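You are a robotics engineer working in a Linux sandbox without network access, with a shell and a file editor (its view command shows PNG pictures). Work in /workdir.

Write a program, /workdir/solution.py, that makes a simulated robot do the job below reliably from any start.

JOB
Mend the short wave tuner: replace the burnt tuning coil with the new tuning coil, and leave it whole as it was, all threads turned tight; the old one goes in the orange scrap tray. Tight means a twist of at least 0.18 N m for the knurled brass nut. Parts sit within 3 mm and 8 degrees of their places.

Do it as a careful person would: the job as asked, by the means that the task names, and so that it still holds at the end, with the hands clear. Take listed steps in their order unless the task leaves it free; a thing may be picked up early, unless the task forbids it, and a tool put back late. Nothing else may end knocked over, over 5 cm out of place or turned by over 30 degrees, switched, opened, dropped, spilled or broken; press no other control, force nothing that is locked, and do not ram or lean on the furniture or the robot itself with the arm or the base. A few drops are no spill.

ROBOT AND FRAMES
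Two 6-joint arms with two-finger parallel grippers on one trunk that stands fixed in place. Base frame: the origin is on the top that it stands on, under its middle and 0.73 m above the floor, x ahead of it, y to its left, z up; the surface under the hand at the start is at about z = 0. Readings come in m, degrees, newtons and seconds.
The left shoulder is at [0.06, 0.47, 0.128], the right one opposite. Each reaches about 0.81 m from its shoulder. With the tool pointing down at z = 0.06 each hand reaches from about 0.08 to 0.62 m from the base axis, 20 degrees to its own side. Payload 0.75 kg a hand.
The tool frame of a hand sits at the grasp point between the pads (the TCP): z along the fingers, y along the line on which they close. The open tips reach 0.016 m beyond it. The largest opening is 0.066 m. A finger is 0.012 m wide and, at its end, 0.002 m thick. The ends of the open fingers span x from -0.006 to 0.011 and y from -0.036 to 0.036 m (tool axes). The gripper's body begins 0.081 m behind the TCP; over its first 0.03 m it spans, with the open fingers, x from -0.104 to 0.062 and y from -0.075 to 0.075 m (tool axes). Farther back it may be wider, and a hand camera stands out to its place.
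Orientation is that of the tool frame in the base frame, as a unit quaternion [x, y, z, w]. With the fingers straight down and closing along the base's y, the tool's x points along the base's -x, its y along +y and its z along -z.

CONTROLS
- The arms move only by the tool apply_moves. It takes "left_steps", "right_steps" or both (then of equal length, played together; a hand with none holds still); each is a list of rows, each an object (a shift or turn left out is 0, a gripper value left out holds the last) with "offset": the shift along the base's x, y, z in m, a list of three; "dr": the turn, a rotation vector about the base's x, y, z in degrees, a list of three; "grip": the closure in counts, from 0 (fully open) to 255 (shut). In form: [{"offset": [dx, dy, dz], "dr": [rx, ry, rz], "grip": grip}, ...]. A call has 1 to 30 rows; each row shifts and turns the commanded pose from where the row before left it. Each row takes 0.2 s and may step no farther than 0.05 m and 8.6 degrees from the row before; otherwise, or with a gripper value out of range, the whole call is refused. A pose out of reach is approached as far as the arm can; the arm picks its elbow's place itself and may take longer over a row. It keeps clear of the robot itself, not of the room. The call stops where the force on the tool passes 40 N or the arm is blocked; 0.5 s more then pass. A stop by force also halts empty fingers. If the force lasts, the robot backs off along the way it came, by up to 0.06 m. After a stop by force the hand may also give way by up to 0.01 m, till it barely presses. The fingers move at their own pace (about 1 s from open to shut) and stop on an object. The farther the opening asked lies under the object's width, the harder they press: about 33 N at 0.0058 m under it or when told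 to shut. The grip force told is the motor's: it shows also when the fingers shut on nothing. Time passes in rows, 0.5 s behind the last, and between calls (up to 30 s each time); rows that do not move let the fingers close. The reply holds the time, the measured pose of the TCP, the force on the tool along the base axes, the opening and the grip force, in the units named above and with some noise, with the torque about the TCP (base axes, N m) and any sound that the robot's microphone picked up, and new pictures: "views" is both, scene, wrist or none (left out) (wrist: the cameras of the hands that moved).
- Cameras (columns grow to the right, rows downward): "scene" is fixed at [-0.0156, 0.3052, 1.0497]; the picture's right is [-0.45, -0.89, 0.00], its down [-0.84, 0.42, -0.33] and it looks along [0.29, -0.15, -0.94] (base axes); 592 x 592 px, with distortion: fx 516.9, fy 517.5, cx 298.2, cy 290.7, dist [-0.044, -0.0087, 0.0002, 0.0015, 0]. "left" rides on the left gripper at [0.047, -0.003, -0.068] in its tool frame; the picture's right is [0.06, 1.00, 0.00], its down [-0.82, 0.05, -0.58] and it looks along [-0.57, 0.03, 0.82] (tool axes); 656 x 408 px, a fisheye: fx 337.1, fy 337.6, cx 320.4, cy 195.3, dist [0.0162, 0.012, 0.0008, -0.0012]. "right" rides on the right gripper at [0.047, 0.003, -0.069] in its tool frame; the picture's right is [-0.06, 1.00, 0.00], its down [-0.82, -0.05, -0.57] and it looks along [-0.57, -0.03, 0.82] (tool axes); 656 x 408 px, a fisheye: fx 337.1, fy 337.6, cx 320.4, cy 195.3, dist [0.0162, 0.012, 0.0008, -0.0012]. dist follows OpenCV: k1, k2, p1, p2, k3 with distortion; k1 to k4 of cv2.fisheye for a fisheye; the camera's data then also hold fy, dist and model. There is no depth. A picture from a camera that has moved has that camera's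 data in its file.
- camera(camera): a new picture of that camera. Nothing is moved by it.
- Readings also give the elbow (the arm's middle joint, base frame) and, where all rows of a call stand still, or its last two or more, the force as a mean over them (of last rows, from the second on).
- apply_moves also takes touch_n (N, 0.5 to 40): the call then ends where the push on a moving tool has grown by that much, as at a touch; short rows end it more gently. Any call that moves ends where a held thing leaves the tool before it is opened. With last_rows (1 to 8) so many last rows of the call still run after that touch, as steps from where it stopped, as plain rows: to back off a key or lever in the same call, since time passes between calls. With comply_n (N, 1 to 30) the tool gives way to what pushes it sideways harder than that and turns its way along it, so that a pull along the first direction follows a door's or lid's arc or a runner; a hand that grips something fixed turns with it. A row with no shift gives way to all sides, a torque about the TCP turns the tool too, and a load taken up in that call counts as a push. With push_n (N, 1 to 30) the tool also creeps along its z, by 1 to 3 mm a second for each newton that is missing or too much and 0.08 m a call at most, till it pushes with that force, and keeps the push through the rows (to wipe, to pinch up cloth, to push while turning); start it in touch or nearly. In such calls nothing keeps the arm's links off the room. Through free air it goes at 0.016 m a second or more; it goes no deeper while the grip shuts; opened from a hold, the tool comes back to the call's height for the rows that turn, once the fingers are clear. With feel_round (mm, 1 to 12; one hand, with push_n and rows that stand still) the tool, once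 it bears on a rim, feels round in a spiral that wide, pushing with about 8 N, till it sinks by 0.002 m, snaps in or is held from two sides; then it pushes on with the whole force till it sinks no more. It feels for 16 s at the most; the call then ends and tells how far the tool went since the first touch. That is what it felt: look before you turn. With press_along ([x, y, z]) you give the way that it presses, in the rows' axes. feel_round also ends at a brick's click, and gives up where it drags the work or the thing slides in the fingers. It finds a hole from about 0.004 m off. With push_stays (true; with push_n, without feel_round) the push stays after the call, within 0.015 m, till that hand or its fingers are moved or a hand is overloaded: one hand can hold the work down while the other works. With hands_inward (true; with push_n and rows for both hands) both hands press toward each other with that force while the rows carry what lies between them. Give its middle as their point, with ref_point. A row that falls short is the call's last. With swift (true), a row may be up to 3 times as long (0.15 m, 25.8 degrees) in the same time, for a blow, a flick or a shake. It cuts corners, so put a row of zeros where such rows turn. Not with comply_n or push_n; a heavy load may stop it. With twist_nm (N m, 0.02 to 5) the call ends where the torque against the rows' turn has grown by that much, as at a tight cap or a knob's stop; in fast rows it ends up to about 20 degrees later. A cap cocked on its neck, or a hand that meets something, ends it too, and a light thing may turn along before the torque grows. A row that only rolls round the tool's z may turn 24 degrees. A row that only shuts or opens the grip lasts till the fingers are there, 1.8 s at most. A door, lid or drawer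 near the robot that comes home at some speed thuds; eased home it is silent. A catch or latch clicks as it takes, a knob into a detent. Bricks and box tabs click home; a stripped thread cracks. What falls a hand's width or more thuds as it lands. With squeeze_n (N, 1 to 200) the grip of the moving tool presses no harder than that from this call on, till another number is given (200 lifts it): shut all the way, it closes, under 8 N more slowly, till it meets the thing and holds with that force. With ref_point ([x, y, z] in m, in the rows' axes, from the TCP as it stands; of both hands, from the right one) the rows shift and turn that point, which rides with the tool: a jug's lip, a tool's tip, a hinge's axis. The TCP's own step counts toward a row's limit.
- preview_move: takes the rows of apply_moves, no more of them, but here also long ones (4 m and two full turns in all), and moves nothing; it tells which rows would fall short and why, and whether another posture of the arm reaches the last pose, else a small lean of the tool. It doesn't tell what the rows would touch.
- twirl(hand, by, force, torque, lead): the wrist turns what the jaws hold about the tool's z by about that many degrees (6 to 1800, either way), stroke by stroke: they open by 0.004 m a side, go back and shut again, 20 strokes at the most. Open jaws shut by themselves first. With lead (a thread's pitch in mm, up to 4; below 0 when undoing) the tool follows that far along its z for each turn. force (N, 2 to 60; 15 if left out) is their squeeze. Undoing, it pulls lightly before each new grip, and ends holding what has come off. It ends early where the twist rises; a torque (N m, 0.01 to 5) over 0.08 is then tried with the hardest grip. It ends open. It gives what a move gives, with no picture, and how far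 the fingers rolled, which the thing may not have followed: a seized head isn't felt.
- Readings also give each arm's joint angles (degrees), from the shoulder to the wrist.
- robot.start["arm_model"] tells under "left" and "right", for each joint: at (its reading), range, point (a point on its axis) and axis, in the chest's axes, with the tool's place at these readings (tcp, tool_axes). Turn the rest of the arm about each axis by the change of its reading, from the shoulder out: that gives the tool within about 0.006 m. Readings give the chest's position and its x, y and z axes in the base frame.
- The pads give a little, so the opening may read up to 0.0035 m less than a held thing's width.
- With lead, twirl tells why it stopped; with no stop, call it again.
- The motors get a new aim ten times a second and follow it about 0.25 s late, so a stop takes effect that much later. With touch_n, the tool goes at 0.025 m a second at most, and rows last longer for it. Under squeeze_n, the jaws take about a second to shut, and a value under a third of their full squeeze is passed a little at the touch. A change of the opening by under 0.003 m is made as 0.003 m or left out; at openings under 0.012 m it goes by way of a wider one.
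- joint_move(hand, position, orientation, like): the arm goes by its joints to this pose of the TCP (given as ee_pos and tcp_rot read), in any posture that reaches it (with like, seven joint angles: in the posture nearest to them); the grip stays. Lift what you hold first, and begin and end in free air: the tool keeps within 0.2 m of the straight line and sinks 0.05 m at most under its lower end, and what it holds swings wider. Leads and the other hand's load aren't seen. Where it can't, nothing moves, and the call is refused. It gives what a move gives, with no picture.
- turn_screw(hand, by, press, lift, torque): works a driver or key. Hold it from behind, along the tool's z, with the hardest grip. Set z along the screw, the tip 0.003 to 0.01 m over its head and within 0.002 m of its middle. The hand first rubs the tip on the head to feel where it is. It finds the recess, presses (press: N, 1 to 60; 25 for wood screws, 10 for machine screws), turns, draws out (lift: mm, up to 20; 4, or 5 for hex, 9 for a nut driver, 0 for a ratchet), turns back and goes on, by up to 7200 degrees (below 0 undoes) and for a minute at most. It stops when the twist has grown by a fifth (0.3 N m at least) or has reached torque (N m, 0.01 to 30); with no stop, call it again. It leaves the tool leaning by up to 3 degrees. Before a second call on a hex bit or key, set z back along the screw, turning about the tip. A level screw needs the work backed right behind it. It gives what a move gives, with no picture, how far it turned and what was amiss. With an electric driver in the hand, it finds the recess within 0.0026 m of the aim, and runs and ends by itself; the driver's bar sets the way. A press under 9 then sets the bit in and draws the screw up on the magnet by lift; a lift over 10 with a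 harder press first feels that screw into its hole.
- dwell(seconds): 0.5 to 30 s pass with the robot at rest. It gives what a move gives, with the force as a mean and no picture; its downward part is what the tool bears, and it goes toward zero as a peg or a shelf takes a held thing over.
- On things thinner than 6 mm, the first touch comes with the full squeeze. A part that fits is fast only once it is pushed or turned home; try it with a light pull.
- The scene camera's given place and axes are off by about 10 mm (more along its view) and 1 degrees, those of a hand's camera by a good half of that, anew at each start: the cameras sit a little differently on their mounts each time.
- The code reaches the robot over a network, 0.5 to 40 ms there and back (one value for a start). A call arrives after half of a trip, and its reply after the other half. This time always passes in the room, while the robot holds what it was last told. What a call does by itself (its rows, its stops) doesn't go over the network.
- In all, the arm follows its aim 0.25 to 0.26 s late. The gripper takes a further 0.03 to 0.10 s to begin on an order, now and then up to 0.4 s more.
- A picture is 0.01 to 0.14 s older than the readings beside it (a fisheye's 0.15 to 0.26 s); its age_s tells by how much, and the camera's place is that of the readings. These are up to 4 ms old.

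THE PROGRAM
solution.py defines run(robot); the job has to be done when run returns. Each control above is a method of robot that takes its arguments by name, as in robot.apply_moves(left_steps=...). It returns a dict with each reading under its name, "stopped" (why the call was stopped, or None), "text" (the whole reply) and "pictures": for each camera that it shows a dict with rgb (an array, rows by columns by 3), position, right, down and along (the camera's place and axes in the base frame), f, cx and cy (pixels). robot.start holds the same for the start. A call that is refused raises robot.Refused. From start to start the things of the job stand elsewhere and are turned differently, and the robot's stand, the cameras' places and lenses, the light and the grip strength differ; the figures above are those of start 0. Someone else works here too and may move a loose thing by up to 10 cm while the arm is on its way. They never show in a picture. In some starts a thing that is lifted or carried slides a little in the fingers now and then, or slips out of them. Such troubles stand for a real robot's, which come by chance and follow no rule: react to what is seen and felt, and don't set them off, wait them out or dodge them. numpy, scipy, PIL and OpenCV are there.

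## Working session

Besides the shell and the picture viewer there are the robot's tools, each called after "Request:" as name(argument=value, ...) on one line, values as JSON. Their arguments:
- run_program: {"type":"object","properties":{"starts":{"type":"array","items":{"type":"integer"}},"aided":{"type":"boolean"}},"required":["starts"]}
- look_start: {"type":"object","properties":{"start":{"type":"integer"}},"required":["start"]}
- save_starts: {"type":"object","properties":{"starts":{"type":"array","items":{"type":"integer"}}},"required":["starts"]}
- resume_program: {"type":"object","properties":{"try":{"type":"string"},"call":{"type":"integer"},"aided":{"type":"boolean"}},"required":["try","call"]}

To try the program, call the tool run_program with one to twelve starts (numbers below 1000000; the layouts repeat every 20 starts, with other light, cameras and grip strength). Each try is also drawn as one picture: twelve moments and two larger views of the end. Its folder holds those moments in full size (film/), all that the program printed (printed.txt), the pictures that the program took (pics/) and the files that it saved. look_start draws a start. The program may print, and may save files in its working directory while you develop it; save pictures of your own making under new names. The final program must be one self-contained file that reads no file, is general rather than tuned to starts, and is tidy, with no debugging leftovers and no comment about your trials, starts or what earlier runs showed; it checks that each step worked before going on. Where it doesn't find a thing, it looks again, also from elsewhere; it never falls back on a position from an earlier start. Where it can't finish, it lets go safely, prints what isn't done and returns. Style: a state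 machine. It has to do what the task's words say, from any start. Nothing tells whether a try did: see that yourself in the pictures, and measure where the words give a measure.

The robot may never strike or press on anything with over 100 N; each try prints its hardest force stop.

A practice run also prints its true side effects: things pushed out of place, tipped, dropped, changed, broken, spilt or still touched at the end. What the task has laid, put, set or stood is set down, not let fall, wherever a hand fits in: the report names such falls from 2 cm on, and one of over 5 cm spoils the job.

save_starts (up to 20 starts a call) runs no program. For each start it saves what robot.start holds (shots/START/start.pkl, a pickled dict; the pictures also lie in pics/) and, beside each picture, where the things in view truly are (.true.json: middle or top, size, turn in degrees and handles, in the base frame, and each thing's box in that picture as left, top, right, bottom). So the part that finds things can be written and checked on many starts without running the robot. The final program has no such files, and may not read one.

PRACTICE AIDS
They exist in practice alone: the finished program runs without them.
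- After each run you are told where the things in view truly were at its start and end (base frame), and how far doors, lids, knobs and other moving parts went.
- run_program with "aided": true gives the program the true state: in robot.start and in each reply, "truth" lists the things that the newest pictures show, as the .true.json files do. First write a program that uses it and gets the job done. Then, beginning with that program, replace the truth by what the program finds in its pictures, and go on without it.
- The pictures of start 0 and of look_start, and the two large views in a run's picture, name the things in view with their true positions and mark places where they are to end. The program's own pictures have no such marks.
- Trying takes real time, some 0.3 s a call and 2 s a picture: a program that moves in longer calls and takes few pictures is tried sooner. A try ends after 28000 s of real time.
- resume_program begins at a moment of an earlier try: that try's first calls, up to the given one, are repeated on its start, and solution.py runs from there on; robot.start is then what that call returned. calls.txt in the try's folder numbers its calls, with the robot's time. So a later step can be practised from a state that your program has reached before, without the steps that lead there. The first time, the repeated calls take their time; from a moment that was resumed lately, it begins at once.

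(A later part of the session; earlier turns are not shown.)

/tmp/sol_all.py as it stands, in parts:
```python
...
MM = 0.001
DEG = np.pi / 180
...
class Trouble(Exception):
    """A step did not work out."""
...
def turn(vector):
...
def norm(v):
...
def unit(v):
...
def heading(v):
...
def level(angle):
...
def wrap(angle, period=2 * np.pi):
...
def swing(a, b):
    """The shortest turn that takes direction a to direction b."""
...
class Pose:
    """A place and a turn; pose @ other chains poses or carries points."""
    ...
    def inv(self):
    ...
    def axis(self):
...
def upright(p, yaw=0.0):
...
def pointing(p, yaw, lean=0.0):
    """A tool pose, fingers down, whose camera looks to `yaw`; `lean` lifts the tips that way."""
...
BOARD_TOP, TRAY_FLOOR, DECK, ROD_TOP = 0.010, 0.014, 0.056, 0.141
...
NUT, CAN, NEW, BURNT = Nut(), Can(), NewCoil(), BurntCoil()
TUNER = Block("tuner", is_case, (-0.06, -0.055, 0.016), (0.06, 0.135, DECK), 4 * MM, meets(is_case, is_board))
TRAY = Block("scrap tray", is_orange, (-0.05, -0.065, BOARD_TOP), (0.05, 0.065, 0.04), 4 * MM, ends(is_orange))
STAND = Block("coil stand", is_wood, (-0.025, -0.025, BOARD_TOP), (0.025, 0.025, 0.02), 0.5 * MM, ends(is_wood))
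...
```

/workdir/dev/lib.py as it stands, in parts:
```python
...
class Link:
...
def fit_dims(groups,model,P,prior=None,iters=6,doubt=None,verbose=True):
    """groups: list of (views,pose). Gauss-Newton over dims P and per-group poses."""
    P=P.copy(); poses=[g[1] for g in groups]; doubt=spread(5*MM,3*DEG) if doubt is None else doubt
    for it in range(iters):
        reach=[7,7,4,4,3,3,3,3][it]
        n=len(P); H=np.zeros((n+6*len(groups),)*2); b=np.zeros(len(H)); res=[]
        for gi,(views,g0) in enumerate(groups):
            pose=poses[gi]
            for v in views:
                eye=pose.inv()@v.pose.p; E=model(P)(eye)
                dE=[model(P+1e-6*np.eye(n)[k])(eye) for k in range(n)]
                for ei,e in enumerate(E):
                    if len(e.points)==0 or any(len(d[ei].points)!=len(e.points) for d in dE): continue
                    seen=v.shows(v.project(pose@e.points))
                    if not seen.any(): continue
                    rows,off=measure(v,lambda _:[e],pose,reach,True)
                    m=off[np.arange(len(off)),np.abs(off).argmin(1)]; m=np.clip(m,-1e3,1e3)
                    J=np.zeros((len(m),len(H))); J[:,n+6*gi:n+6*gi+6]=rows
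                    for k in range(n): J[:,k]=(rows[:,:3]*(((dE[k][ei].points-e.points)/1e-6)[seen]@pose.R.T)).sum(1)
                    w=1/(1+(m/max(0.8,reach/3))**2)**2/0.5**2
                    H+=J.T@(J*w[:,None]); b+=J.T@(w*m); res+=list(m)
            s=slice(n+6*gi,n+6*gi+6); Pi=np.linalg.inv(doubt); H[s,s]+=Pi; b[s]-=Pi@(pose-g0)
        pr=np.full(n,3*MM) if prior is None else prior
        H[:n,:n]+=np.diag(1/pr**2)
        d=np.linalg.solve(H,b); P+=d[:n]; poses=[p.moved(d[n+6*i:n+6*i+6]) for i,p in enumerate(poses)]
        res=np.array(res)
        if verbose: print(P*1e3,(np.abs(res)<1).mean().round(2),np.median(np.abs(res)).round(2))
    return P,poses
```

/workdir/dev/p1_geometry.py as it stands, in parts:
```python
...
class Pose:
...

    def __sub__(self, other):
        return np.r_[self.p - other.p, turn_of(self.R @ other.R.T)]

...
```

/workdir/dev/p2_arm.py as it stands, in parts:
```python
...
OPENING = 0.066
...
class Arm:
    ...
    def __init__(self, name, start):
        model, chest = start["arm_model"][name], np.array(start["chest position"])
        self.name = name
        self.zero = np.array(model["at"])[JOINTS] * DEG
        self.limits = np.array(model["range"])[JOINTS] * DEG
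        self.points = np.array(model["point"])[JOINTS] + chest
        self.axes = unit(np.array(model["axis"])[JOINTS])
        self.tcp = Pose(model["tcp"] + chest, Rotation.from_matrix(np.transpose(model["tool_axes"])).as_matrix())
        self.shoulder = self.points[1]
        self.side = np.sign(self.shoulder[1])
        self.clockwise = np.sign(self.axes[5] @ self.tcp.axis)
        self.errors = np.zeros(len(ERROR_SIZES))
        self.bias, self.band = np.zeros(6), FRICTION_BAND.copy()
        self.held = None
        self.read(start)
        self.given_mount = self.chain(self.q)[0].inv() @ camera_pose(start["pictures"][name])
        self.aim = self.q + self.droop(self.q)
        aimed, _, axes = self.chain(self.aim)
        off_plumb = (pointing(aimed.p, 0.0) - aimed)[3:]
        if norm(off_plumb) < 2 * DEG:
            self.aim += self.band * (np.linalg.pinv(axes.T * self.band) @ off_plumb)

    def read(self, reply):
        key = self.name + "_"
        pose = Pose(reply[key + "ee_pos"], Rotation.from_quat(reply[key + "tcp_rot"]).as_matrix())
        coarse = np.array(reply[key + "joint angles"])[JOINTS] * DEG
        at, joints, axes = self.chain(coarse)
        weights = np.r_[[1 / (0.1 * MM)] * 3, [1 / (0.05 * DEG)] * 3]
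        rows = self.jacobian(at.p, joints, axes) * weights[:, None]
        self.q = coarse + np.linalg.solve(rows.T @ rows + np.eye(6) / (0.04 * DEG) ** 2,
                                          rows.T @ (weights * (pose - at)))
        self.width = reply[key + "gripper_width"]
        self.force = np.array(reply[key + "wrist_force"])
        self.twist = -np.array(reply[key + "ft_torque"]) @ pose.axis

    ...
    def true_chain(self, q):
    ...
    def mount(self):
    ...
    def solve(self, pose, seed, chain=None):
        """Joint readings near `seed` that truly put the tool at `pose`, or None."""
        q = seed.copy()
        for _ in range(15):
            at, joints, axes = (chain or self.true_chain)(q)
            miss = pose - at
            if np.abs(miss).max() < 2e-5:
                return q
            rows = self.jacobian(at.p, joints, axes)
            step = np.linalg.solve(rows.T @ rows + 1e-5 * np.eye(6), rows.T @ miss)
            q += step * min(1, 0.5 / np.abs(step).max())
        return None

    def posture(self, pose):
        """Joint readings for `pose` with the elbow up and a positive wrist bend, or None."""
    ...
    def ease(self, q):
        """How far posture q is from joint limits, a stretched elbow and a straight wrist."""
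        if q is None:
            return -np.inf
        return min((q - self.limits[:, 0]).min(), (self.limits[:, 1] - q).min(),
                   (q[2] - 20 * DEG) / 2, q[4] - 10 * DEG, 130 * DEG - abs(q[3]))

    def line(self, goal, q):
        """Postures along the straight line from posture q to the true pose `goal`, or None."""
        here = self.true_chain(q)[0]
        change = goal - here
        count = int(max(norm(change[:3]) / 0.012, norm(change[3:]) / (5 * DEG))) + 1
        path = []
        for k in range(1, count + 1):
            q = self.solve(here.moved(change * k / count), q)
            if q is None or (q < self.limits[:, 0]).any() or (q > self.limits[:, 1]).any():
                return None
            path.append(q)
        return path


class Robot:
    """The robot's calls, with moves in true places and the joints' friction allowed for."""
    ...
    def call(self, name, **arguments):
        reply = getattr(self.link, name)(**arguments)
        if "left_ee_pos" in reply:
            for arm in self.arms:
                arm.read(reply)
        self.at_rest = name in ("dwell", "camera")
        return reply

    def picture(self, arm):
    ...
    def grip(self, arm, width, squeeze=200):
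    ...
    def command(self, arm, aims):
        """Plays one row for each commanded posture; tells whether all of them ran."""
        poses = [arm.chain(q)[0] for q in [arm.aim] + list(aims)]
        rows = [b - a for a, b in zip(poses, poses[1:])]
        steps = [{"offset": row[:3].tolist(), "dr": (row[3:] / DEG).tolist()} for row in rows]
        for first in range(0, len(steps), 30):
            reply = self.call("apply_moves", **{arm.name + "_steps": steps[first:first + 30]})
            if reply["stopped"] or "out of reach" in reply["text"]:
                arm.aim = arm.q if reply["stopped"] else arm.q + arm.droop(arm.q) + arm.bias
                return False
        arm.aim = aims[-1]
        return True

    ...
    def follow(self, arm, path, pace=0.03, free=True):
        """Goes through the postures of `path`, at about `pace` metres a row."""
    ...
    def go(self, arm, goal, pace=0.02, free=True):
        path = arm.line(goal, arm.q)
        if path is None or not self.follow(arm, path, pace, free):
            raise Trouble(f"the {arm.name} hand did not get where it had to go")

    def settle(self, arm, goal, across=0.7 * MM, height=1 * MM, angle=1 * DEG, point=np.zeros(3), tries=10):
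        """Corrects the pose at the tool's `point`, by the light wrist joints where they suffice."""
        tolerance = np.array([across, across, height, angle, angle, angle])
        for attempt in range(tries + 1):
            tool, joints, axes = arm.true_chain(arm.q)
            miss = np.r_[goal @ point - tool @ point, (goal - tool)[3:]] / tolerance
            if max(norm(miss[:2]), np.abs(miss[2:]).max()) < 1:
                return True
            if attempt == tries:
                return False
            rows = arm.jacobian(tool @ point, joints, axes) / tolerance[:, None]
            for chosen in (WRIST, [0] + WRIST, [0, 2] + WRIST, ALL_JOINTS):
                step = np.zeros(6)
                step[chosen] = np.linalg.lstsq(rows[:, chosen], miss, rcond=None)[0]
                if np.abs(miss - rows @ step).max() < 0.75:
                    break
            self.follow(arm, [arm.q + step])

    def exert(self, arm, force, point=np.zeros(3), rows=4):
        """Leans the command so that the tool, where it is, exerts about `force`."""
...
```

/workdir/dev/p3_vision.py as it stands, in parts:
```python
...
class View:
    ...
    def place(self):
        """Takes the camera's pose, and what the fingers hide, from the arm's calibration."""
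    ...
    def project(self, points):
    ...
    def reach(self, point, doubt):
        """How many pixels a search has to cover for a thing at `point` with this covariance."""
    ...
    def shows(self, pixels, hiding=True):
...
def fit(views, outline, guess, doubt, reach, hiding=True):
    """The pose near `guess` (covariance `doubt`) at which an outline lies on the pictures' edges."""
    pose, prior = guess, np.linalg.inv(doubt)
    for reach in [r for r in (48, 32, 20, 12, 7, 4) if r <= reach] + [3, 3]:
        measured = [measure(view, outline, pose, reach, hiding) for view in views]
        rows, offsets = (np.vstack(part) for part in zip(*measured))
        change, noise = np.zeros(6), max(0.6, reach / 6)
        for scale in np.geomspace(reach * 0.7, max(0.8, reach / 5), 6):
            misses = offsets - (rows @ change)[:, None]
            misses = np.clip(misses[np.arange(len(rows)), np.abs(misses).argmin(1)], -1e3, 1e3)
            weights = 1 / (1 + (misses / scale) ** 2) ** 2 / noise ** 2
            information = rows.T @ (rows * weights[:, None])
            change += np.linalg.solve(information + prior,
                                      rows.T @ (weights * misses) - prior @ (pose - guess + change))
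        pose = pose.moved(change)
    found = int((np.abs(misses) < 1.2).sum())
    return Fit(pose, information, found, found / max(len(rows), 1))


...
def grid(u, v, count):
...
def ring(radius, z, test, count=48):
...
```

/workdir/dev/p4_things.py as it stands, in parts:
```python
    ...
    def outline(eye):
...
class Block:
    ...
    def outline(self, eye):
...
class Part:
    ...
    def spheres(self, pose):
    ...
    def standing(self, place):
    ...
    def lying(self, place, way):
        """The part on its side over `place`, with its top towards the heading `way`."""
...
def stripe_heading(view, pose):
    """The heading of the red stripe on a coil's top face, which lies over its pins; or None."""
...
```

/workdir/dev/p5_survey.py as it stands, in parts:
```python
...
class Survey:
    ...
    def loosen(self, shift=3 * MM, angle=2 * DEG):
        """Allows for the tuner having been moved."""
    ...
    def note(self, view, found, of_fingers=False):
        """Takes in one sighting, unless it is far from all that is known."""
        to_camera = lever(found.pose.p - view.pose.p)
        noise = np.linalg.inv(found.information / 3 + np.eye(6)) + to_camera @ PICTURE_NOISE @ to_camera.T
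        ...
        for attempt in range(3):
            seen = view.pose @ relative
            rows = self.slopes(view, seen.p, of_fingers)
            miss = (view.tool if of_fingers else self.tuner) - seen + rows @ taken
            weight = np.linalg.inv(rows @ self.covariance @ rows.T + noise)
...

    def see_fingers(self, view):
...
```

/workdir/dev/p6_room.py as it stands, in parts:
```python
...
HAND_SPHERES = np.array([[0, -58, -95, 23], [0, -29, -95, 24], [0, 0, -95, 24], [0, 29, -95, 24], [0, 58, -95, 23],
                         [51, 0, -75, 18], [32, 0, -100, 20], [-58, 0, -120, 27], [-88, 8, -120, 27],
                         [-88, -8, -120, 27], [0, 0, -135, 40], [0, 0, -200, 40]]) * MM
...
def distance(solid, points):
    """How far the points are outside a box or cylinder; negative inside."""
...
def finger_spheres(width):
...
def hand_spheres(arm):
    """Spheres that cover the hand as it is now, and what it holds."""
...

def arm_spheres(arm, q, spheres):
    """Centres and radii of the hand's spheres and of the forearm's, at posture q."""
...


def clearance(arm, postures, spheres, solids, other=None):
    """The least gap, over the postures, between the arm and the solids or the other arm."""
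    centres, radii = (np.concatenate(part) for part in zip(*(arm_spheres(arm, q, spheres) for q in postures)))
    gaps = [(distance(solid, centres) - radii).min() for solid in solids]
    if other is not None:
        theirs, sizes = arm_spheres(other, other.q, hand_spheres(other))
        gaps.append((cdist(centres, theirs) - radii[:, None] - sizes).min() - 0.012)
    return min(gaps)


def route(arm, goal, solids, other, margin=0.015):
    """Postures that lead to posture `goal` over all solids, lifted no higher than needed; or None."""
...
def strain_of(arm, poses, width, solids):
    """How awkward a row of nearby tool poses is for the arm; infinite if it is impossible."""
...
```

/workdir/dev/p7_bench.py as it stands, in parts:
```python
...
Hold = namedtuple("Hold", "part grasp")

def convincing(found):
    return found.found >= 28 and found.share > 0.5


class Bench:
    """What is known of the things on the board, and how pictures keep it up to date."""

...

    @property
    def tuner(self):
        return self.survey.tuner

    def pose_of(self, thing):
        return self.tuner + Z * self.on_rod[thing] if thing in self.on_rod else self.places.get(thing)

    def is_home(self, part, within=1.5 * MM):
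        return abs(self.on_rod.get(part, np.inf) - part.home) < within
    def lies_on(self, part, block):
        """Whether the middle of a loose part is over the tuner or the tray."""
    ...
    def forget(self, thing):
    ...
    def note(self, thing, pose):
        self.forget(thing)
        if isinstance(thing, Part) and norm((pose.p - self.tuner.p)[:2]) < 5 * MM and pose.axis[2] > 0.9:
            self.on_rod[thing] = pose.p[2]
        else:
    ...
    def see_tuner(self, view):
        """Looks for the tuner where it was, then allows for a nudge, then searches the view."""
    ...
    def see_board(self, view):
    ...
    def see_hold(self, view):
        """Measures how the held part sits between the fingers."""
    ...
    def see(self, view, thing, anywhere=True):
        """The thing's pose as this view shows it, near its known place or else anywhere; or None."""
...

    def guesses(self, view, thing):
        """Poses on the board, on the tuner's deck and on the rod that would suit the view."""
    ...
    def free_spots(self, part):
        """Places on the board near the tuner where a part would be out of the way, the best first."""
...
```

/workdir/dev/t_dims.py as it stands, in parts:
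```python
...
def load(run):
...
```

```bash
cd /workdir/dev; sed -i 's|(q\[2\] - 20 \* DEG) / 2, q\[4\]|(q[2] - 12 * DEG) / 2, q[4]|' p2_arm.py
python3 - <<'E'
s=open('p2_arm.py').read()
s=s.replace('''        self.at_rest = name in ("dwell", "camera")
        return reply''','''        self.at_rest = name in ("dwell", "camera")
        return reply''')
s=s.replace('''    def read(self, reply):''','''    @property
    def rolled(self):
        return self.clockwise * self.q[5]

    def spans(self, part):
        return abs(self.width - 2 * part.radius + 1 * MM) < 4 * MM

    def read(self, reply):''')
open('p2_arm.py','w').write(s)
E
cat > p8_hands.py <<'E'
# ---------------------------------------------------------------- handling

Plan = namedtuple("Plan", "arm grasp pose")
# Angles between the tool and a part's axis, the handiest first.
TILTS = np.array([0, 15, 25, 35, -55, 55, -48, 48, -62, 62, 90, 125, -125]) * DEG
# Where the mouth of a bore is tried, round the place at which the rod was seen.
TRIES = [np.zeros(3)] + [radius * level(angle * DEG) for radius, count in ((1.5 * MM, 6), (2.9 * MM, 10))
                         for angle in np.arange(count) * 360 / count]


def spins(pose):
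    """The turns of a round part about its own axis at which it can be gripped."""
    angles = np.arange(0, 360, 15) if abs(pose.axis[2]) > 0.7 else (0, 180)
    return [pose @ upright(np.zeros(3), angle * DEG) for angle in angles]


def spun_like(pose, other):
    return Pose(pose.p, swing(other.axis, pose.axis) @ other.R)


def opening(part):
    return min(OPENING, 2 * part.radius + 15 * MM)


def backed(tool, part):
    """The tool drawn back from a grip until the fingers are clear of the part."""
    return tool + Z * 0.015 * norm(tool.axis[:2]) - tool.axis * (0.026 if part is NUT else 0.045)


class Hands:
    """Looking for things, taking them, carrying them and putting them on the board or the rod."""

    def __init__(self, link):
        self.robot = Robot(link)
        self.bench = Bench(self.robot)
        self.resting = set()

    # ---- moving and looking

    def travel(self, arm, pose, alone=True):
        other = self.robot.other(arm)
        if alone and not other.held:
            self.rest(other)
        self.resting.discard(arm)
        goal = arm.posture(pose)
        path = goal is not None and route(arm, goal, self.bench.solids(), other)
        if not path or not self.robot.follow(arm, path, 0.03 if arm.held else 0.04):
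            raise Trouble(f"the {arm.name} hand did not get where it had to go")

    def rest(self, arm):
        if arm not in self.resting:
            self.travel(arm, pointing([0.28, 0.4 * arm.side, 0.2], -0.3 * arm.side), alone=False)
            self.resting.add(arm)

    def look(self, arm):
        view = self.bench.view(self.robot.picture(arm), arm)
        if arm.held:
            self.check_hold(arm)
            self.bench.see_hold(view)
        return view

    def check_hold(self, arm):
        if not arm.spans(arm.held.part):
            raise Trouble(f"the {arm.held.part.name} has left the fingers")

    def look_at(self, arm, point, away, swung=0.0, lean=0.0):
        """A view of `point`, under the fingertips and `away` from the camera; None if out of reach."""
        spot = Pose(-arm.mount.p - away * (turn(-Y * 19 * DEG) @ Z))
        for more, less in product((0, 12, 24, 36), (1, 0.5)):
            pose = pointing(point, heading(point - arm.shoulder) + swung * less, lean + more * DEG) @ spot
            if strain_of(arm, [pose], OPENING, self.bench.solids()) < 2:
                self.travel(arm, pose)
                if arm.width < OPENING - 4 * MM:
                    self.robot.grip(arm, OPENING)
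                view = self.look(arm)
                self.bench.see_board(view)
                return view
        return None

    def views_of(self, known, away):
        """Views of the place where a thing was, then of all parts of the board, the nearest first."""
        middle = np.array([0.35, 0, 0]) if known is None else known
        sweep = sorted((np.array([x, y, 0.02]) for x in (0.22, 0.34, 0.46) for y in (-0.38, -0.13, 0.13, 0.38)),
                       key=lambda point: norm(point - middle))
        near = [] if known is None else [(known, away, 0.0), (known, away + 0.06, 45 * DEG)]
        for point, away, swung in near + [(point, 0.3, 0.0) for point in sweep]:
            for arm in sorted(self.robot.arms, key=lambda arm: norm(point - arm.shoulder)):
                view = None if arm.held else self.look_at(arm, point, away, swung)
                if view:
                    yield view
                    break

    def find_tuner(self):
        known = self.bench.tuner @ np.array([0, 0.02, 0.08]) if self.bench.survey.knows_tuner else None
        for view in self.views_of(known, 0.22):
            if self.bench.see_tuner(view):
                return view
        raise Trouble("the tuner is nowhere to be seen")

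    def find(self, thing):
        bench = self.bench
        if thing in bench.on_rod and bench.see(self.find_tuner(), thing):
            return
        pose = bench.pose_of(thing)
        for view in self.views_of(None if pose is None else pose.p, 0.2):
            bench.refresh(view, without=thing)
            if bench.see(view, thing):
                return
        bench.forget(thing)
        raise Trouble(f"the {thing.name} is nowhere to be seen")

    # ---- planning

    def rise(self, part, pose):
        """How far a part has to be lifted from `pose` to be free."""
        on_rod = self.bench.is_on_rod(pose)
        return max(0.0, ROD_TOP + part.length + 8 * MM - pose.p[2]) if on_rod else 0.045

    def best_spin(self, arm, part, grasp, poses):
        """The least strain at which the arm can take or leave the part at one of the poses, and that pose."""
        solids, best = self.bench.solids(part), (np.inf, None)
        for rank, pose in enumerate(poses):
            for spun in spins(pose):
                tool = spun @ grasp
                strain = strain_of(arm, [tool, backed(tool, part), tool + Z * self.rise(part, pose)], opening(part), solids)
                best = min(best, (strain + rank / len(poses), spun), key=lambda pair: pair[0])
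            if best[0] < (rank + 1) / len(poses) + 0.5:
                break
        return best

    def plan(self, part, targets=None, tilts=TILTS, arms=None):
        """An arm and a grasp that suit the part where it is and at one of the targets; or None."""
        pose, best = self.bench.pose_of(part), (np.inf, None)
        beyonds = part.beyonds if abs(pose.axis[2]) < 0.7 else part.beyonds[:1]
        for rank, tilt in enumerate(tilts):
            for arm, beyond in product(arms or self.robot.arms, beyonds):
                grasp = part.grasp(tilt, beyond)
                strain, spun = self.best_spin(arm, part, grasp, [pose])
                strain += 0.1 * rank + (beyond - beyonds[0]) / (5 * MM)
                if targets is not None and strain < best[0]:
                    strain += self.best_spin(arm, part, grasp, targets)[0]
                best = min(best, (strain, Plan(arm, grasp, spun)), key=lambda pair: pair[0])
            if best[0] < 0.1 * rank + 1:
                break
        return best[1]

    def parking(self, part):
        spots = self.bench.free_spots(part)
        if part.pins:
            return [part.lying(spot, way) for spot in spots[:3] for way in np.arange(0, 360, 30) * DEG]
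        return [part.standing(spot) for spot in spots]

    # ---- taking and leaving

    def reach_for(self, part, plan, alone=True):
        """Brings the open fingers round the part; returns the view of it from just before, and its pose."""
        if plan is None:
            raise Trouble(f"no hand can take the {part.name} where it is")
        robot, bench, arm = self.robot, self.bench, plan.arm
        self.travel(arm, backed(plan.pose @ plan.grasp, part), alone)
        if abs(arm.width - opening(part)) > 3 * MM:
            robot.grip(arm, opening(part))
        view = self.look(arm)
        if part in bench.on_rod:
            bench.see_tuner(view)
        pose = bench.see(view, part)
        if pose is None or norm(pose.p - plan.pose.p) > 10 * MM or pose.axis @ plan.pose.axis < np.cos(12 * DEG):
            raise Trouble(f"the {part.name} is not where it was")
        pose = spun_like(Pose(pose.p) if part in bench.on_rod else pose, plan.pose)
        robot.go(arm, pose @ plan.grasp + Z * 2 * MM, 0.012)
        robot.settle(arm, pose @ plan.grasp, tries=5)
        return view, pose

    def close_on(self, arm, part, grasp):
        self.robot.grip(arm, 0, part.squeeze)
        if not arm.spans(part):
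            raise Trouble(f"the fingers missed the {part.name}")
        arm.held = Hold(part, grasp)
        if part in self.bench.on_rod:
            self.bench.survey.loosen(1 * MM, 0.5 * DEG)
        self.bench.forget(part)

    def take(self, part, plan):
        self.reach_for(part, plan)
        self.close_on(plan.arm, part, plan.grasp)
        return plan.arm

    def lift(self, arm):
        start = arm.tool
        rise = self.rise(arm.held.part, load_pose(arm))
        self.robot.go(arm, start + Z * min(rise, 0.012), 0.006, free=False)
        self.robot.go(arm, start + Z * rise, 0.015, free=False)
        return self.look(arm)

    def let_go(self, arm):
        part, pose = arm.held.part, load_pose(arm)
        self.robot.grip(arm, opening(part))
        arm.held = None
        self.bench.note(part, pose)
        if part in self.bench.on_rod:
            self.bench.survey.loosen(1 * MM, 0.5 * DEG)
        self.robot.go(arm, backed(arm.tool, part), 0.015, free=False)

    def spin_for(self, arm, targets):
        part, grasp = arm.held
        _, pose = self.best_spin(arm, part, grasp, targets)
        if pose is None:
            raise Trouble(f"the {arm.name} hand cannot put the {part.name} down as it holds it")
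        return pose

    def lower(self, arm, pose):
        """Lowers the held part until it rests at about `pose`; tells how much higher it stays."""
        self.robot.go(arm, pose @ arm.held.grasp + Z * 5 * MM, 0.012, free=False)
        self.robot.go(arm, pose @ arm.held.grasp - Z * 3 * MM, 0.004, free=False)
        return load_pose(arm).p[2] - pose.p[2]

    def set_down(self, arm, targets):
        """Sets the held part down at one of the poses that `targets()` gives, looking once more from above."""
        for _ in range(4):
            pose = self.spin_for(arm, targets())
            self.travel(arm, pose @ arm.held.grasp + Z * 0.045)
            self.bench.refresh(self.look(arm))
            target = min(targets(), key=lambda target: norm(target.p - pose.p), default=None)
            if target and norm(target.p - pose.p) < 8 * MM and (load_pose(arm).axis @ pose.axis) > np.cos(8 * DEG):
                if self.lower(arm, spun_like(target, pose)) > 12 * MM:
                    raise Trouble(f"something is in the way of the {arm.held.part.name}")
                return self.let_go(arm)
        raise Trouble(f"the place for the {arm.held.part.name} does not stay put")

    def park(self, arm):
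        part = arm.held.part
        self.set_down(arm, lambda: self.parking(part))

    def look_past_load(self, arm, tool, view):
        """Sights the rod from as near the pose `tool` as the held part and the fingers allow."""
        tuner, solids = self.bench.tuner, self.bench.solids()
        rod = tuner @ np.vstack([ring(6 * MM, z, None, 6).points for z in (ROD_TOP, ROD_TOP - 10 * MM)])
        case = tuner @ np.vstack([edges.points for edges in TUNER.outline(tuner.inv() @ (tool @ arm.mount.p))])
        for shift in sorted(grid(X * 0.012, Y * 0.012, 9), key=norm):
            seen_from = view.tool @ (tool + shift).inv()
            if (view.shows(view.project(seen_from @ rod)).all() and view.shows(view.project(seen_from @ case)).sum() > 25
                    and strain_of(arm, [tool + shift], arm.width, solids) < np.inf):
                self.travel(arm, tool + shift)
                if self.bench.see_tuner(self.look(arm)):
                    return
                break
        raise Trouble("the rod is not to be seen past the held part")

    def slip_on(self, arm, view):
        """Lowers the held part over the rod as far as it goes by itself."""
        robot, bench, part = self.robot, self.bench, arm.held.part
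        spun = self.spin_for(arm, [bench.tuner + Z * part.loose])
        above = Z * self.rise(part, spun)
        self.look_past_load(arm, spun @ arm.held.grasp + above, view)
        if norm((bench.tuner.p - spun.p)[:2]) > 15 * MM:
            raise Trouble("the tuner has moved")
        loose = Pose(bench.tuner.p + Z * part.loose, spun.R)
        robot.go(arm, loose @ arm.held.grasp + above, 0.012)
        entry = loose + Z * (ROD_TOP + part.mouth - part.loose)
        for count, offset in enumerate(TRIES):
            if count % 3 == 0:
                robot.go(arm, entry @ arm.held.grasp + offset + Z * 4 * MM, 0.012, free=False)
                self.look(arm)
            goal, mouth = entry @ arm.held.grasp + offset, arm.held.grasp.inv() @ (-Z * part.mouth)
            robot.go(arm, goal + Z * 2.5 * MM, 0.006, free=False)
            robot.settle(arm, goal + Z * 2.5 * MM, across=0.4 * MM, height=1.2 * MM, angle=0.7 * DEG, point=mouth, tries=6)
            robot.go(arm, goal - Z * 7 * MM, 0.003, free=False)
            self.check_hold(arm)
            if (arm.tool @ mouth)[2] < ROD_TOP - 4 * MM:
                return self.lower(arm, loose + offset / 2) if part is not NUT else 0.0
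        raise Trouble(f"the {part.name} does not go over the rod")


E
cat > p9_job.py <<'E'
# ---------------------------------------------------------------- the job

STROKE_END = 145 * DEG
PITCH = 1 * MM


class Job(Hands):
    """The state machine: each state looks, acts and returns the next state."""

    def run(self):
        state, troubles = self.survey, 0
        while state:
            try:
                state = state()
            except Trouble as trouble:
                troubles += 1
                print(f"{state.__name__}: {trouble}")
                self.recover()
                if troubles > 8:
                    return print("not done:", state.__doc__)

    def recover(self):
        bench = self.bench
        bench.survey.loosen()
        for arm in sorted(self.robot.arms, key=lambda arm: not arm.held):
            if arm.held and not arm.spans(arm.held.part):
                arm.held = None
            if arm.held:
                part, pose = arm.held.part, load_pose(arm)
                if bench.is_on_rod(pose) and pose.p[2] < ROD_TOP + part.mouth - 3 * MM:
                    self.lower(arm, Pose([*pose.p[:2], min(pose.p[2], part.loose)], pose.R))
                    self.let_go(arm)
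                else:
                    self.lift(arm)
                    self.park(arm)
            elif arm not in self.resting:
                self.robot.go(arm, backed(arm.tool, NUT), free=False)
        for part in (CAN, NUT, BURNT, NEW):
            if bench.pose_of(part) is None:
                self.find(part)

    def survey(self):
        """finding the tuner, the tray and the new coil"""
        bench = self.bench
        for arm in self.robot.arms:
            view = bench.view(self.robot.link.start["pictures"][arm.name], arm)
            bench.survey.see_fingers(view)
            bench.see_board(view)
            bench.see_tuner(view)
        if not bench.survey.knows_tuner:
            self.find_tuner()
        bench.board[:] = [[np.inf], [-np.inf]]
        for arm in self.robot.arms:
            for swung, lean, away in ((0, 10, 0.25), (35, 15, 0.17), (-35, 30, 0.17)):
                view = self.look_at(arm, bench.tuner @ np.array([0, 0.01, 0.09]), away, swung * DEG, lean * DEG)
                if view and not bench.see_tuner(view):
                    raise Trouble("the tuner is not where it was")
        for thing, side in ((TRAY, -0.24), (NEW, 0.26)):
            for view in self.views_of(bench.tuner @ (Y * side), 0.27):
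                bench.see(view, STAND)
                if bench.see(view, thing):
                    break
            else:
                raise Trouble(f"the {thing.name} is nowhere to be seen")
        return self.take_off_nut

    def regrip_nut(self, arm, nut, way, squeeze):
        """Lets go of the nut, rolls back to where a stroke in direction `way` begins, and grips again."""
        robot = self.robot
        robot.grip(arm, opening(NUT) - 4 * MM)
        robot.roll(arm, -way * STROKE_END - arm.rolled)
        robot.settle(arm, spun_like(nut, load_pose(arm)) @ arm.held.grasp, across=1.1 * MM, height=1.2 * MM, angle=2 * DEG, tries=4)
        robot.grip(arm, 0, squeeze)
        self.check_hold(arm)

    def take_off_nut(self):
        """taking off the nut"""
        robot, bench = self.robot, self.bench
        if NUT not in bench.on_rod:
            return self.take_off_can
        self.find(NUT)
        arm = self.take(NUT, self.plan(NUT, tilts=[0]))
        nut = load_pose(arm)
        for _ in range(14):
            sweep = STROKE_END + arm.rolled
            robot.roll(arm, -sweep)
            nut += Z * min(PITCH * sweep / (2 * np.pi), max(0, NUT.loose + 1 * MM - nut.p[2]))
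            if nut.p[2] > NUT.loose - 1 * MM:
                height = arm.tool.p[2]
                robot.exert(arm, Z * 6)
                if arm.tool.p[2] > height + 2.5 * MM:
                    bench.survey.loosen()
                    self.lift(arm)
                    self.park(arm)
                    return self.take_off_nut
                robot.exert(arm, np.zeros(3))
            self.regrip_nut(arm, nut, -1, 25)
        raise Trouble("the nut does not come off")

    def take_off_can(self):
        """taking off the can"""
        if CAN not in self.bench.on_rod:
            return self.unplug_burnt_coil
        self.find(CAN)
        arm = self.take(CAN, self.plan(CAN, self.parking(CAN)))
        self.lift(arm)
        self.park(arm)
        return self.take_off_can

    def plan_unplugging(self):
        """A hand and its pose for holding the tuner down, and a plan for the other hand to pull."""
        bench, best = self.bench, (np.inf, None)
        spot, coil = bench.tuner @ HOLD_SPOT, bench.pose_of(BURNT)
        for holder in self.robot.arms:
            puller, holds, pulls = self.robot.other(holder), [], []
            for swung, lean, roll in product((-30, -15, 0, 15, 30), (35, 45), (-160, 0, 160)):
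                pose = (pointing(spot, heading(spot - holder.shoulder) + swung * DEG, lean * DEG)
                        @ Pose(R=turn(Z * roll * DEG)) @ Pose(-FINGERTIP))
                strain = strain_of(holder, [pose + Z * 5 * MM, backed(pose, BURNT)], 0, bench.solids())
                if strain < np.inf:
                    holds.append((strain + (lean - 35) / 20, pose, hand_cloud(holder, [pose], 0)))
            for tilt, spun in product((20, 28, 36), spins(coil)):
                grasp = BURNT.grasp(tilt * DEG, BURNT.beyonds[0])
                tools = [spun @ grasp, backed(spun @ grasp, BURNT), spun @ grasp + Z * 0.045]
                strain = strain_of(puller, tools, opening(BURNT), bench.solids(BURNT))
                if strain < np.inf:
                    pulls.append((strain + tilt / 40, Plan(puller, grasp, spun), hand_cloud(puller, tools, opening(BURNT))))
            for hold, pull in product(holds, pulls):
                gap = cloud_gap(hold[2], pull[2])
                strain = hold[0] + pull[0] + (max(0, 30 * MM - gap) / (10 * MM)) ** 2 if gap > 8 * MM else np.inf
                best = min(best, (strain, (holder, hold[1], pull[1])), key=lambda pair: pair[0])
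        if best[1] is None:
            raise Trouble("the two hands have no room at the tuner")
        return best[1]

    def unplug_burnt_coil(self):
        """pulling the burnt coil out of its socket"""
        robot, bench = self.robot, self.bench
        if not bench.is_home(BURNT, 2.5 * MM):
            return self.scrap_burnt_coil
        self.find(BURNT)
        holder, pose, plan = self.plan_unplugging()
        self.travel(holder, backed(pose, BURNT))
        robot.grip(holder, 0, 30)
        robot.go(holder, pose + Z * 5 * MM, 0.012)
        robot.settle(holder, pose + Z * 4 * MM, across=1 * MM, tries=4)
        robot.go(holder, pose - Z * 3 * MM, 0.003, free=False)
        robot.exert(holder, -Z * 21, FINGERTIP, rows=8)
        bench.survey.loosen(1 * MM, 0.5 * DEG)
        arm = plan.arm
        _, coil = self.reach_for(BURNT, plan, alone=False)
        self.close_on(arm, BURNT, plan.grasp)
        start = arm.tool
        for force in range(6, 46, 2):
            inward = unit((arm.shoulder - start.p) * [1, 1, 0])
            if not robot.exert(arm, force * (Z + 0.15 * inward), rows=2) or arm.tool.p[2] > start.p[2] + 9 * MM:
                break
        else:
            raise Trouble("the burnt coil does not come out")
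        self.look(arm)
        self.lower(arm, coil + Z * 11 * MM)
        self.let_go(arm)
        robot.go(holder, backed(holder.tool, BURNT), 0.01, free=False)
        bench.survey.loosen()
        self.find(BURNT)
        return self.unplug_burnt_coil

    def scrap_places(self):
        tray = self.bench.places[TRAY]
        return [BURNT.lying(tray.p * [1, 1, 0] + Z * TRAY_FLOOR, heading(tray.R[:, 1]) + way * DEG)
                for way in (0, 180, 25, -25, 155, 205, 60, -60, 120, 240)]

    def scrap_burnt_coil(self):
        """putting the burnt coil in the scrap tray"""
        self.find(BURNT)
        if self.bench.lies_on(BURNT, TRAY):
            return self.lay_on_new_coil
        self.find(TRAY)
        arm = self.take(BURNT, self.plan(BURNT, self.scrap_places()))
        self.lift(arm)
        self.set_down(arm, self.scrap_places)
        return self.scrap_burnt_coil

    def lay_on(self, part):
        """Brings a part onto the rod, by way of a handier place on the board if need be."""
        bench = self.bench
        self.find(part)
        if part in bench.on_rod:
            return True
        plan = self.plan(part, [bench.tuner + Z * part.loose])
        if plan is None:
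            arm = self.take(part, self.plan(part, self.parking(part)))
            self.lift(arm)
            self.park(arm)
        else:
            arm = self.take(part, plan)
            self.slip_on(arm, self.lift(arm))
            self.let_go(arm)
        return False

    def lay_on_new_coil(self):
        """putting the new coil on the rod"""
        return self.plug_new_coil if self.lay_on(NEW) else self.lay_on_new_coil

    def plug_new_coil(self):
        """pressing the new coil into its socket"""
        robot, bench = self.robot, self.bench
        plan = self.plan(NEW, tilts=[0])
        view, coil = self.reach_for(NEW, plan)
        arm = plan.arm
        self.close_on(arm, NEW, plan.grasp)
        for _ in range(3):
            stripe = stripe_heading(view, coil)
            if stripe is None:
                raise Trouble("the coil's stripe is not to be seen")
            miss = wrap(stripe - heading(bench.tuner.R[:, 1]), np.pi)
            if abs(miss) < 1.5 * DEG:
                break
            robot.roll(arm, miss, 10 * DEG)
            view, coil = self.look(arm), load_pose(arm)
            view.covered[:] = 0
            view.place()
        for force in range(4, 38, 3):
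            robot.exert(arm, -Z * force, rows=3)
            if load_pose(arm).p[2] < NEW.home + 0.5 * MM:
                break
        robot.exert(arm, np.zeros(3))
        self.let_go(arm)
        self.find(NEW)
        return self.put_on_can

    def put_on_can(self):
        """putting the can back"""
        return self.lay_on_nut if self.lay_on(CAN) else self.put_on_can

    def lay_on_nut(self):
        """putting the nut on the rod"""
        return self.tighten_nut if self.lay_on(NUT) else self.lay_on_nut

    def tighten_nut(self):
        """tightening the nut"""
        return None


HOLD_SPOT, FINGERTIP = np.array([0, -0.039, DECK]), np.array([0.004, 0, 0.017])


def run(robot):
    Job(robot).run()
E
python3 - <<'E'
s=open('p7_bench.py').read()
s=s.replace('''        if isinstance(thing, Part) and norm((pose.p - self.tuner.p)[:2]) < 5 * MM and pose.axis[2] > 0.9:
''','''        if isinstance(thing, Part) and self.is_on_rod(pose):
''')
s=s.replace('''    def is_home(''','''    def is_on_rod(self, pose):
        return norm((pose.p - self.tuner.p)[:2]) < 9 * MM and pose.axis[2] > 0.9

    def is_home(''')
s=s.replace('''    def guesses(self''','''    def refresh(self, view, without=None):
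        """Looks again at the loose things whose places are in the view."""
        for thing, pose in list(self.places.items()):
            if thing is not without and norm(pose.p - view.pose.p) < 0.4 and view.shows(view.project(pose.p), hiding=False):
                self.see(view, thing)

    def guesses(self''')
s=s.replace('''def convincing(''','''def load_pose(arm):
    return arm.tool @ arm.held.grasp.inv()


def convincing(''')
open('p7_bench.py','w').write(s)
s=open('p6_room.py').read()
s=s.replace('''def clearance(arm, postures, spheres, solids, other=None):
    """The least gap, over the postures, between the arm and the solids or the other arm."""
    centres, radii = (np.concatenate(part) for part in zip(*(arm_spheres(arm, q, spheres) for q in postures)))
    gaps = [(distance(solid, centres) - radii).min() for solid in solids]
    if other is not None:
        theirs, sizes = arm_spheres(other, other.q, hand_spheres(other))
        gaps.append((cdist(centres, theirs) - radii[:, None] - sizes).min() - 0.012)
    return min(gaps)
''','''def hand_cloud(arm, poses, width):
    return cloud(arm, [arm.posture(pose) for pose in poses], np.vstack([finger_spheres(width), HAND_SPHERES]))


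def cloud_gap(one, other):
    return (cdist(one[:, :3], other[:, :3]) - one[:, 3:] - other[:, 3]).min()


def clearance(arm, postures, spheres, solids, other=None):
    """The least gap, over the postures, between the arm and the solids or the other arm."""
    swept = cloud(arm, postures, spheres)
    gaps = [(distance(solid, swept[:, :3]) - swept[:, 3]).min() for solid in solids]
    if other is not None:
        gaps.append(cloud_gap(swept, cloud(other, [other.q], hand_spheres(other))) - 0.012)
    return min(gaps)
''')
a=s.index("def arm_spheres"); b=s.index("def hand_cloud")
s=s[:a]+'''def cloud(arm, postures, spheres):
    """The hand's spheres and the forearm's, in the base frame, at all the postures."""
    rows = []
    for q in postures:
        tool, joints, _ = arm.true_chain(q)
        rows += [np.c_[tool @ spheres[:, :3], spheres[:, 3]], np.c_[np.linspace(joints[4], joints[2], 6)[1:], [0.04] * 5]]
    return np.vstack(rows)


'''+s[b:]
open('p6_room.py','w').write(s)
E
cat > t_plan.py <<'E'
from lib import *
import json,time
def setup(s):
    st=pickle.load(open(f'/workdir/shots/{s}/start.pkl','rb')); J=Job(Link(st)); b=J.bench
    for a in J.robot.arms:
        v=b.view(st['pictures'][a.name],a); b.survey.see_fingers(v); b.see_tuner(v)
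    b.board[:]=[[.2,b.tuner.p[1]-.4],[.53,b.tuner.p[1]+.48]]
    for a in J.robot.arms[::-1]:
        v=b.view(st['pictures'][a.name],a)
        for th in (STAND,NEW) if a.name=='left' else (TRAY,): b.see(v,th)
    if NEW in b.places: p=b.places[NEW]; b.places[NEW]=NEW.lying(p@(-Z*.03)*[1,1,0]+Z*.01,heading(p.axis))
    for th in (TRAY,STAND):
        if th in b.places: p=b.places[th]; b.places[th]=upright(p.p*[1,1,0],heading(p.R[:,0]))
    return J
def show(J,part,plan,targets=None):
    if plan is None: return 'NONE'
    a=plan.arm; g=plan.grasp; tilt=np.arctan2(g.axis[0],-g.axis[2])/DEG
    s1,_=J.best_spin(a,part,g,[J.bench.pose_of(part)]); o=f'{a.name[0]} t{tilt:.0f} s{s1:.1f}'
    if targets: 
        s2,p=J.best_spin(a,part,g,targets); o+=f'/{s2:.1f}'
        if part is NEW: o+=f' b{-(g.inv()@(-Z*part.grip_depth))[2]*-1e3:.0f} q{(a.posture(p@g)/DEG)[3:].round()}'
    return o
if __name__=='__main__':
  for s in range(int(sys.argv[1]),int(sys.argv[2])):
    J=setup(s); b=J.bench; t0=time.time(); o=f'{s} y{b.tuner.p[1]:.2f} '
    p=J.plan(NUT,tilts=[0]); o+='nut '+show(J,NUT,p,J.parking(NUT)); b.note(NUT,J.best_spin(p.arm,NUT,p.grasp,J.parking(NUT))[1])
    p=J.plan(CAN,J.parking(CAN)); o+=' | can '+show(J,CAN,p,J.parking(CAN)); b.note(CAN,J.best_spin(p.arm,CAN,p.grasp,J.parking(CAN))[1])
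    o+=f' {(b.tuner.inv()@b.places[CAN].p)[:2]}'
    h,pose,p=J.plan_unplugging(); o+=f' | pull {show(J,BURNT,p)} holdroll {h.posture(pose)[5]/DEG:.0f}'
    b.on_rod[BURNT]=.126
    p=J.plan(BURNT,J.scrap_places()); o+=' | scrap '+show(J,BURNT,p,J.scrap_places()); b.forget(BURNT)
    if NEW in b.places:
        T=[b.tuner+Z*NEW.loose]; p=J.plan(NEW,T); o+=f' | new h{heading(b.places[NEW].axis)/DEG:.0f} '+show(J,NEW,p,T)
        if p is None: p=J.plan(NEW,J.parking(NEW)); o+=' relay '+show(J,NEW,p,J.parking(NEW))
    print(o,f't{time.time()-t0:.0f}')
E
python3 t_plan.py 0 10 > /tmp/a.txt 2>&1 & python3 t_plan.py 10 20 > /tmp/b.txt 2>&1; wait; cat /tmp/a.txt /tmp/b.txt
```

```text
Traceback (most recent call last):
  File "/workdir/dev/t_plan.py", line 26, in <module>
    p=J.plan(NUT,tilts=[0]); o+='nut '+show(J,NUT,p,J.parking(NUT)); b.note(NUT,J.best_spin(p.arm,NUT,p.grasp,J.parking(NUT))[1])
  File "/tmp/sol_all.py", line 1394, in plan
    strain, spun = self.best_spin(arm, part, grasp, [pose])
                   ~~~~~~~~~~~~~~^^^^^^^^^^^^^^^^^^^^^^^^^^
  File "/tmp/sol_all.py", line 1381, in best_spin
    strain = strain_of(arm, [tool, backed(tool, part), tool + Z * self.rise(part, pose)], opening(part), solids)
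                                   ~~~~~~^^^^^^^^^^^^
  File "/tmp/sol_all.py", line 1283, in backed
    return tool + Z * 0.015 * norm(tool.axis[:2]) - tool.axis * (0.026 if part is NUT else 0.045)
           ~~~~~~~~~~~~~~~~~~~~~~~~~~~~~~~~~~~~~~~^~~~~~~~~~~~~~~~~~~~~~~~~~~~~~~~~~~~~~~~~~~~~~~
  File "/tmp/sol_all.py", line 81, in __sub__
    return np.r_[self.p - other.p, turn_of(self.R @ other.R.T)]
                          ^^^^^^^
AttributeError: 'numpy.ndarray' object has no attribute 'p'
Traceback (most recent call last):
  File "/workdir/dev/t_plan.py", line 26, in <module>
    p=J.plan(NUT,tilts=[0]); o+='nut '+show(J,NUT,p,J.parking(NUT)); b.note(NUT,J.best_spin(p.arm,NUT,p.grasp,J.parking(NUT))[1])
  File "/tmp/sol_all.py", line 1394, in plan
    strain, spun = self.best_spin(arm, part, grasp, [pose])
                   ~~~~~~~~~~~~~~^^^^^^^^^^^^^^^^^^^^^^^^^^
  File "/tmp/sol_all.py", line 1381, in best_spin
    strain = strain_of(arm, [tool, backed(tool, part), tool + Z * self.rise(part, pose)], opening(part), solids)
                                   ~~~~~~^^^^^^^^^^^^
  File "/tmp/sol_all.py", line 1283, in backed
    return tool + Z * 0.015 * norm(tool.axis[:2]) - tool.axis * (0.026 if part is NUT else 0.045)
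           ~~~~~~~~~~~~~~~~~~~~~~~~~~~~~~~~~~~~~~~^~~~~~~~~~~~~~~~~~~~~~~~~~~~~~~~~~~~~~~~~~~~~~~
  File "/tmp/sol_all.py", line 81, in __sub__
    return np.r_[self.p - other.p, turn_of(self.R @ other.R.T)]
                          ^^^^^^^
AttributeError: 'numpy.ndarray' object has no attribute 'p'
```

```bash
cd /workdir/dev; python3 - <<'E'
def rep(f,pairs):
    s=open(f).read()
    for a,b in pairs:
        assert a in s,(f,a); s=s.replace(a,b)
    open(f,'w').write(s)
rep('p1_geometry.py',[('''    def __sub__(self, other):
        return np.r_[''','''    def __sub__(self, shift):
        return Pose(self.p - shift, self.R)

    def change_from(self, other):
        return np.r_[''')])
rep('p2_arm.py',[("(pointing(aimed.p, 0.0) - aimed)[3:]","pointing(aimed.p, 0.0).change_from(aimed)[3:]"),("(weights * (pose - at))","(weights * pose.change_from(at))"),("miss = pose - at","miss = pose.change_from(at)"),("change = goal - here","change = goal.change_from(here)"),("[b - a for a, b in zip(poses","[b.change_from(a) for a, b in zip(poses"),("(goal - tool)[3:]","goal.change_from(tool)[3:]")])
rep('p3_vision.py',[("(pose - guess + change)","(pose.change_from(guess) + change)")])
rep('p5_survey.py',[("(view.tool if of_fingers else self.tuner) - seen + rows","(view.tool if of_fingers else self.tuner).change_from(seen) + rows")])
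rep('lib.py',[("Pi@(pose-g0)","Pi@pose.change_from(g0)")])
E
python3 t_plan.py 0 10 > /tmp/a.txt 2>&1 & python3 t_plan.py 10 20 > /tmp/b.txt 2>&1; wait; cat /tmp/a.txt /tmp/b.txt
```

```text
Traceback (most recent call last):
  File "/workdir/dev/t_plan.py", line 29, in <module>
    h,pose,p=J.plan_unplugging(); o+=f' | pull {show(J,BURNT,p)} holdroll {h.posture(pose)[5]/DEG:.0f}'
             ~~~~~~~~~~~~~~~~~^^
  File "/tmp/sol_all.py", line 1659, in plan_unplugging
    pulls.append((strain + tilt / 40, Plan(puller, grasp, spun), hand_cloud(puller, tools, opening(BURNT))))
                                                                 ~~~~~~~~~~^^^^^^^^^^^^^^^^^^^^^^^^^^^^^^^
  File "/tmp/sol_all.py", line 1032, in hand_cloud
    return cloud(arm, [arm.posture(pose) for pose in poses], np.vstack([finger_spheres(width), HAND_SPHERES]))
  File "/tmp/sol_all.py", line 1026, in cloud
    tool, joints, _ = arm.true_chain(q)
                      ~~~~~~~~~~~~~~^^^
  File "/tmp/sol_all.py", line 194, in true_chain
    angles = q + self.errors[:6]
             ~~^~~~~~~~~~~~~~~~~
TypeError: unsupported operand type(s) for +: 'NoneType' and 'float'
10 y-0.05 nut r t0 s0.2/0.3 | can r t0 s0.0/0.4 [ 0.12 -0.1 ] | pull l t20 s0.0 holdroll 90 | scrap r t-55 s0.2/0.2 | new h-81 NONE relay l t90 s0.0/0.0 b14 q[-5. 62. 46.] t3
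11 y-0.04 nut r t0 s0.2/0.2 | can r t0 s0.0/0.4 [ 0.11 -0.1 ] | pull l t20 s0.0 holdroll 90 | scrap r t-55 s0.2/0.2 | new h-59 l t-62 s0.5/0.4 b14 q[-87.  36. -69.] t3
Traceback (most recent call last):
  File "/workdir/dev/t_plan.py", line 29, in <module>
    h,pose,p=J.plan_unplugging(); o+=f' | pull {show(J,BURNT,p)} holdroll {h.posture(pose)[5]/DEG:.0f}'
             ~~~~~~~~~~~~~~~~~^^
  File "/tmp/sol_all.py", line 1659, in plan_unplugging
    pulls.append((strain + tilt / 40, Plan(puller, grasp, spun), hand_cloud(puller, tools, opening(BURNT))))
                                                                 ~~~~~~~~~~^^^^^^^^^^^^^^^^^^^^^^^^^^^^^^^
  File "/tmp/sol_all.py", line 1032, in hand_cloud
    return cloud(arm, [arm.posture(pose) for pose in poses], np.vstack([finger_spheres(width), HAND_SPHERES]))
  File "/tmp/sol_all.py", line 1026, in cloud
    tool, joints, _ = arm.true_chain(q)
                      ~~~~~~~~~~~~~~^^^
  File "/tmp/sol_all.py", line 194, in true_chain
    angles = q + self.errors[:6]
             ~~^~~~~~~~~~~~~~~~~
TypeError: unsupported operand type(s) for +: 'NoneType' and 'float'
```

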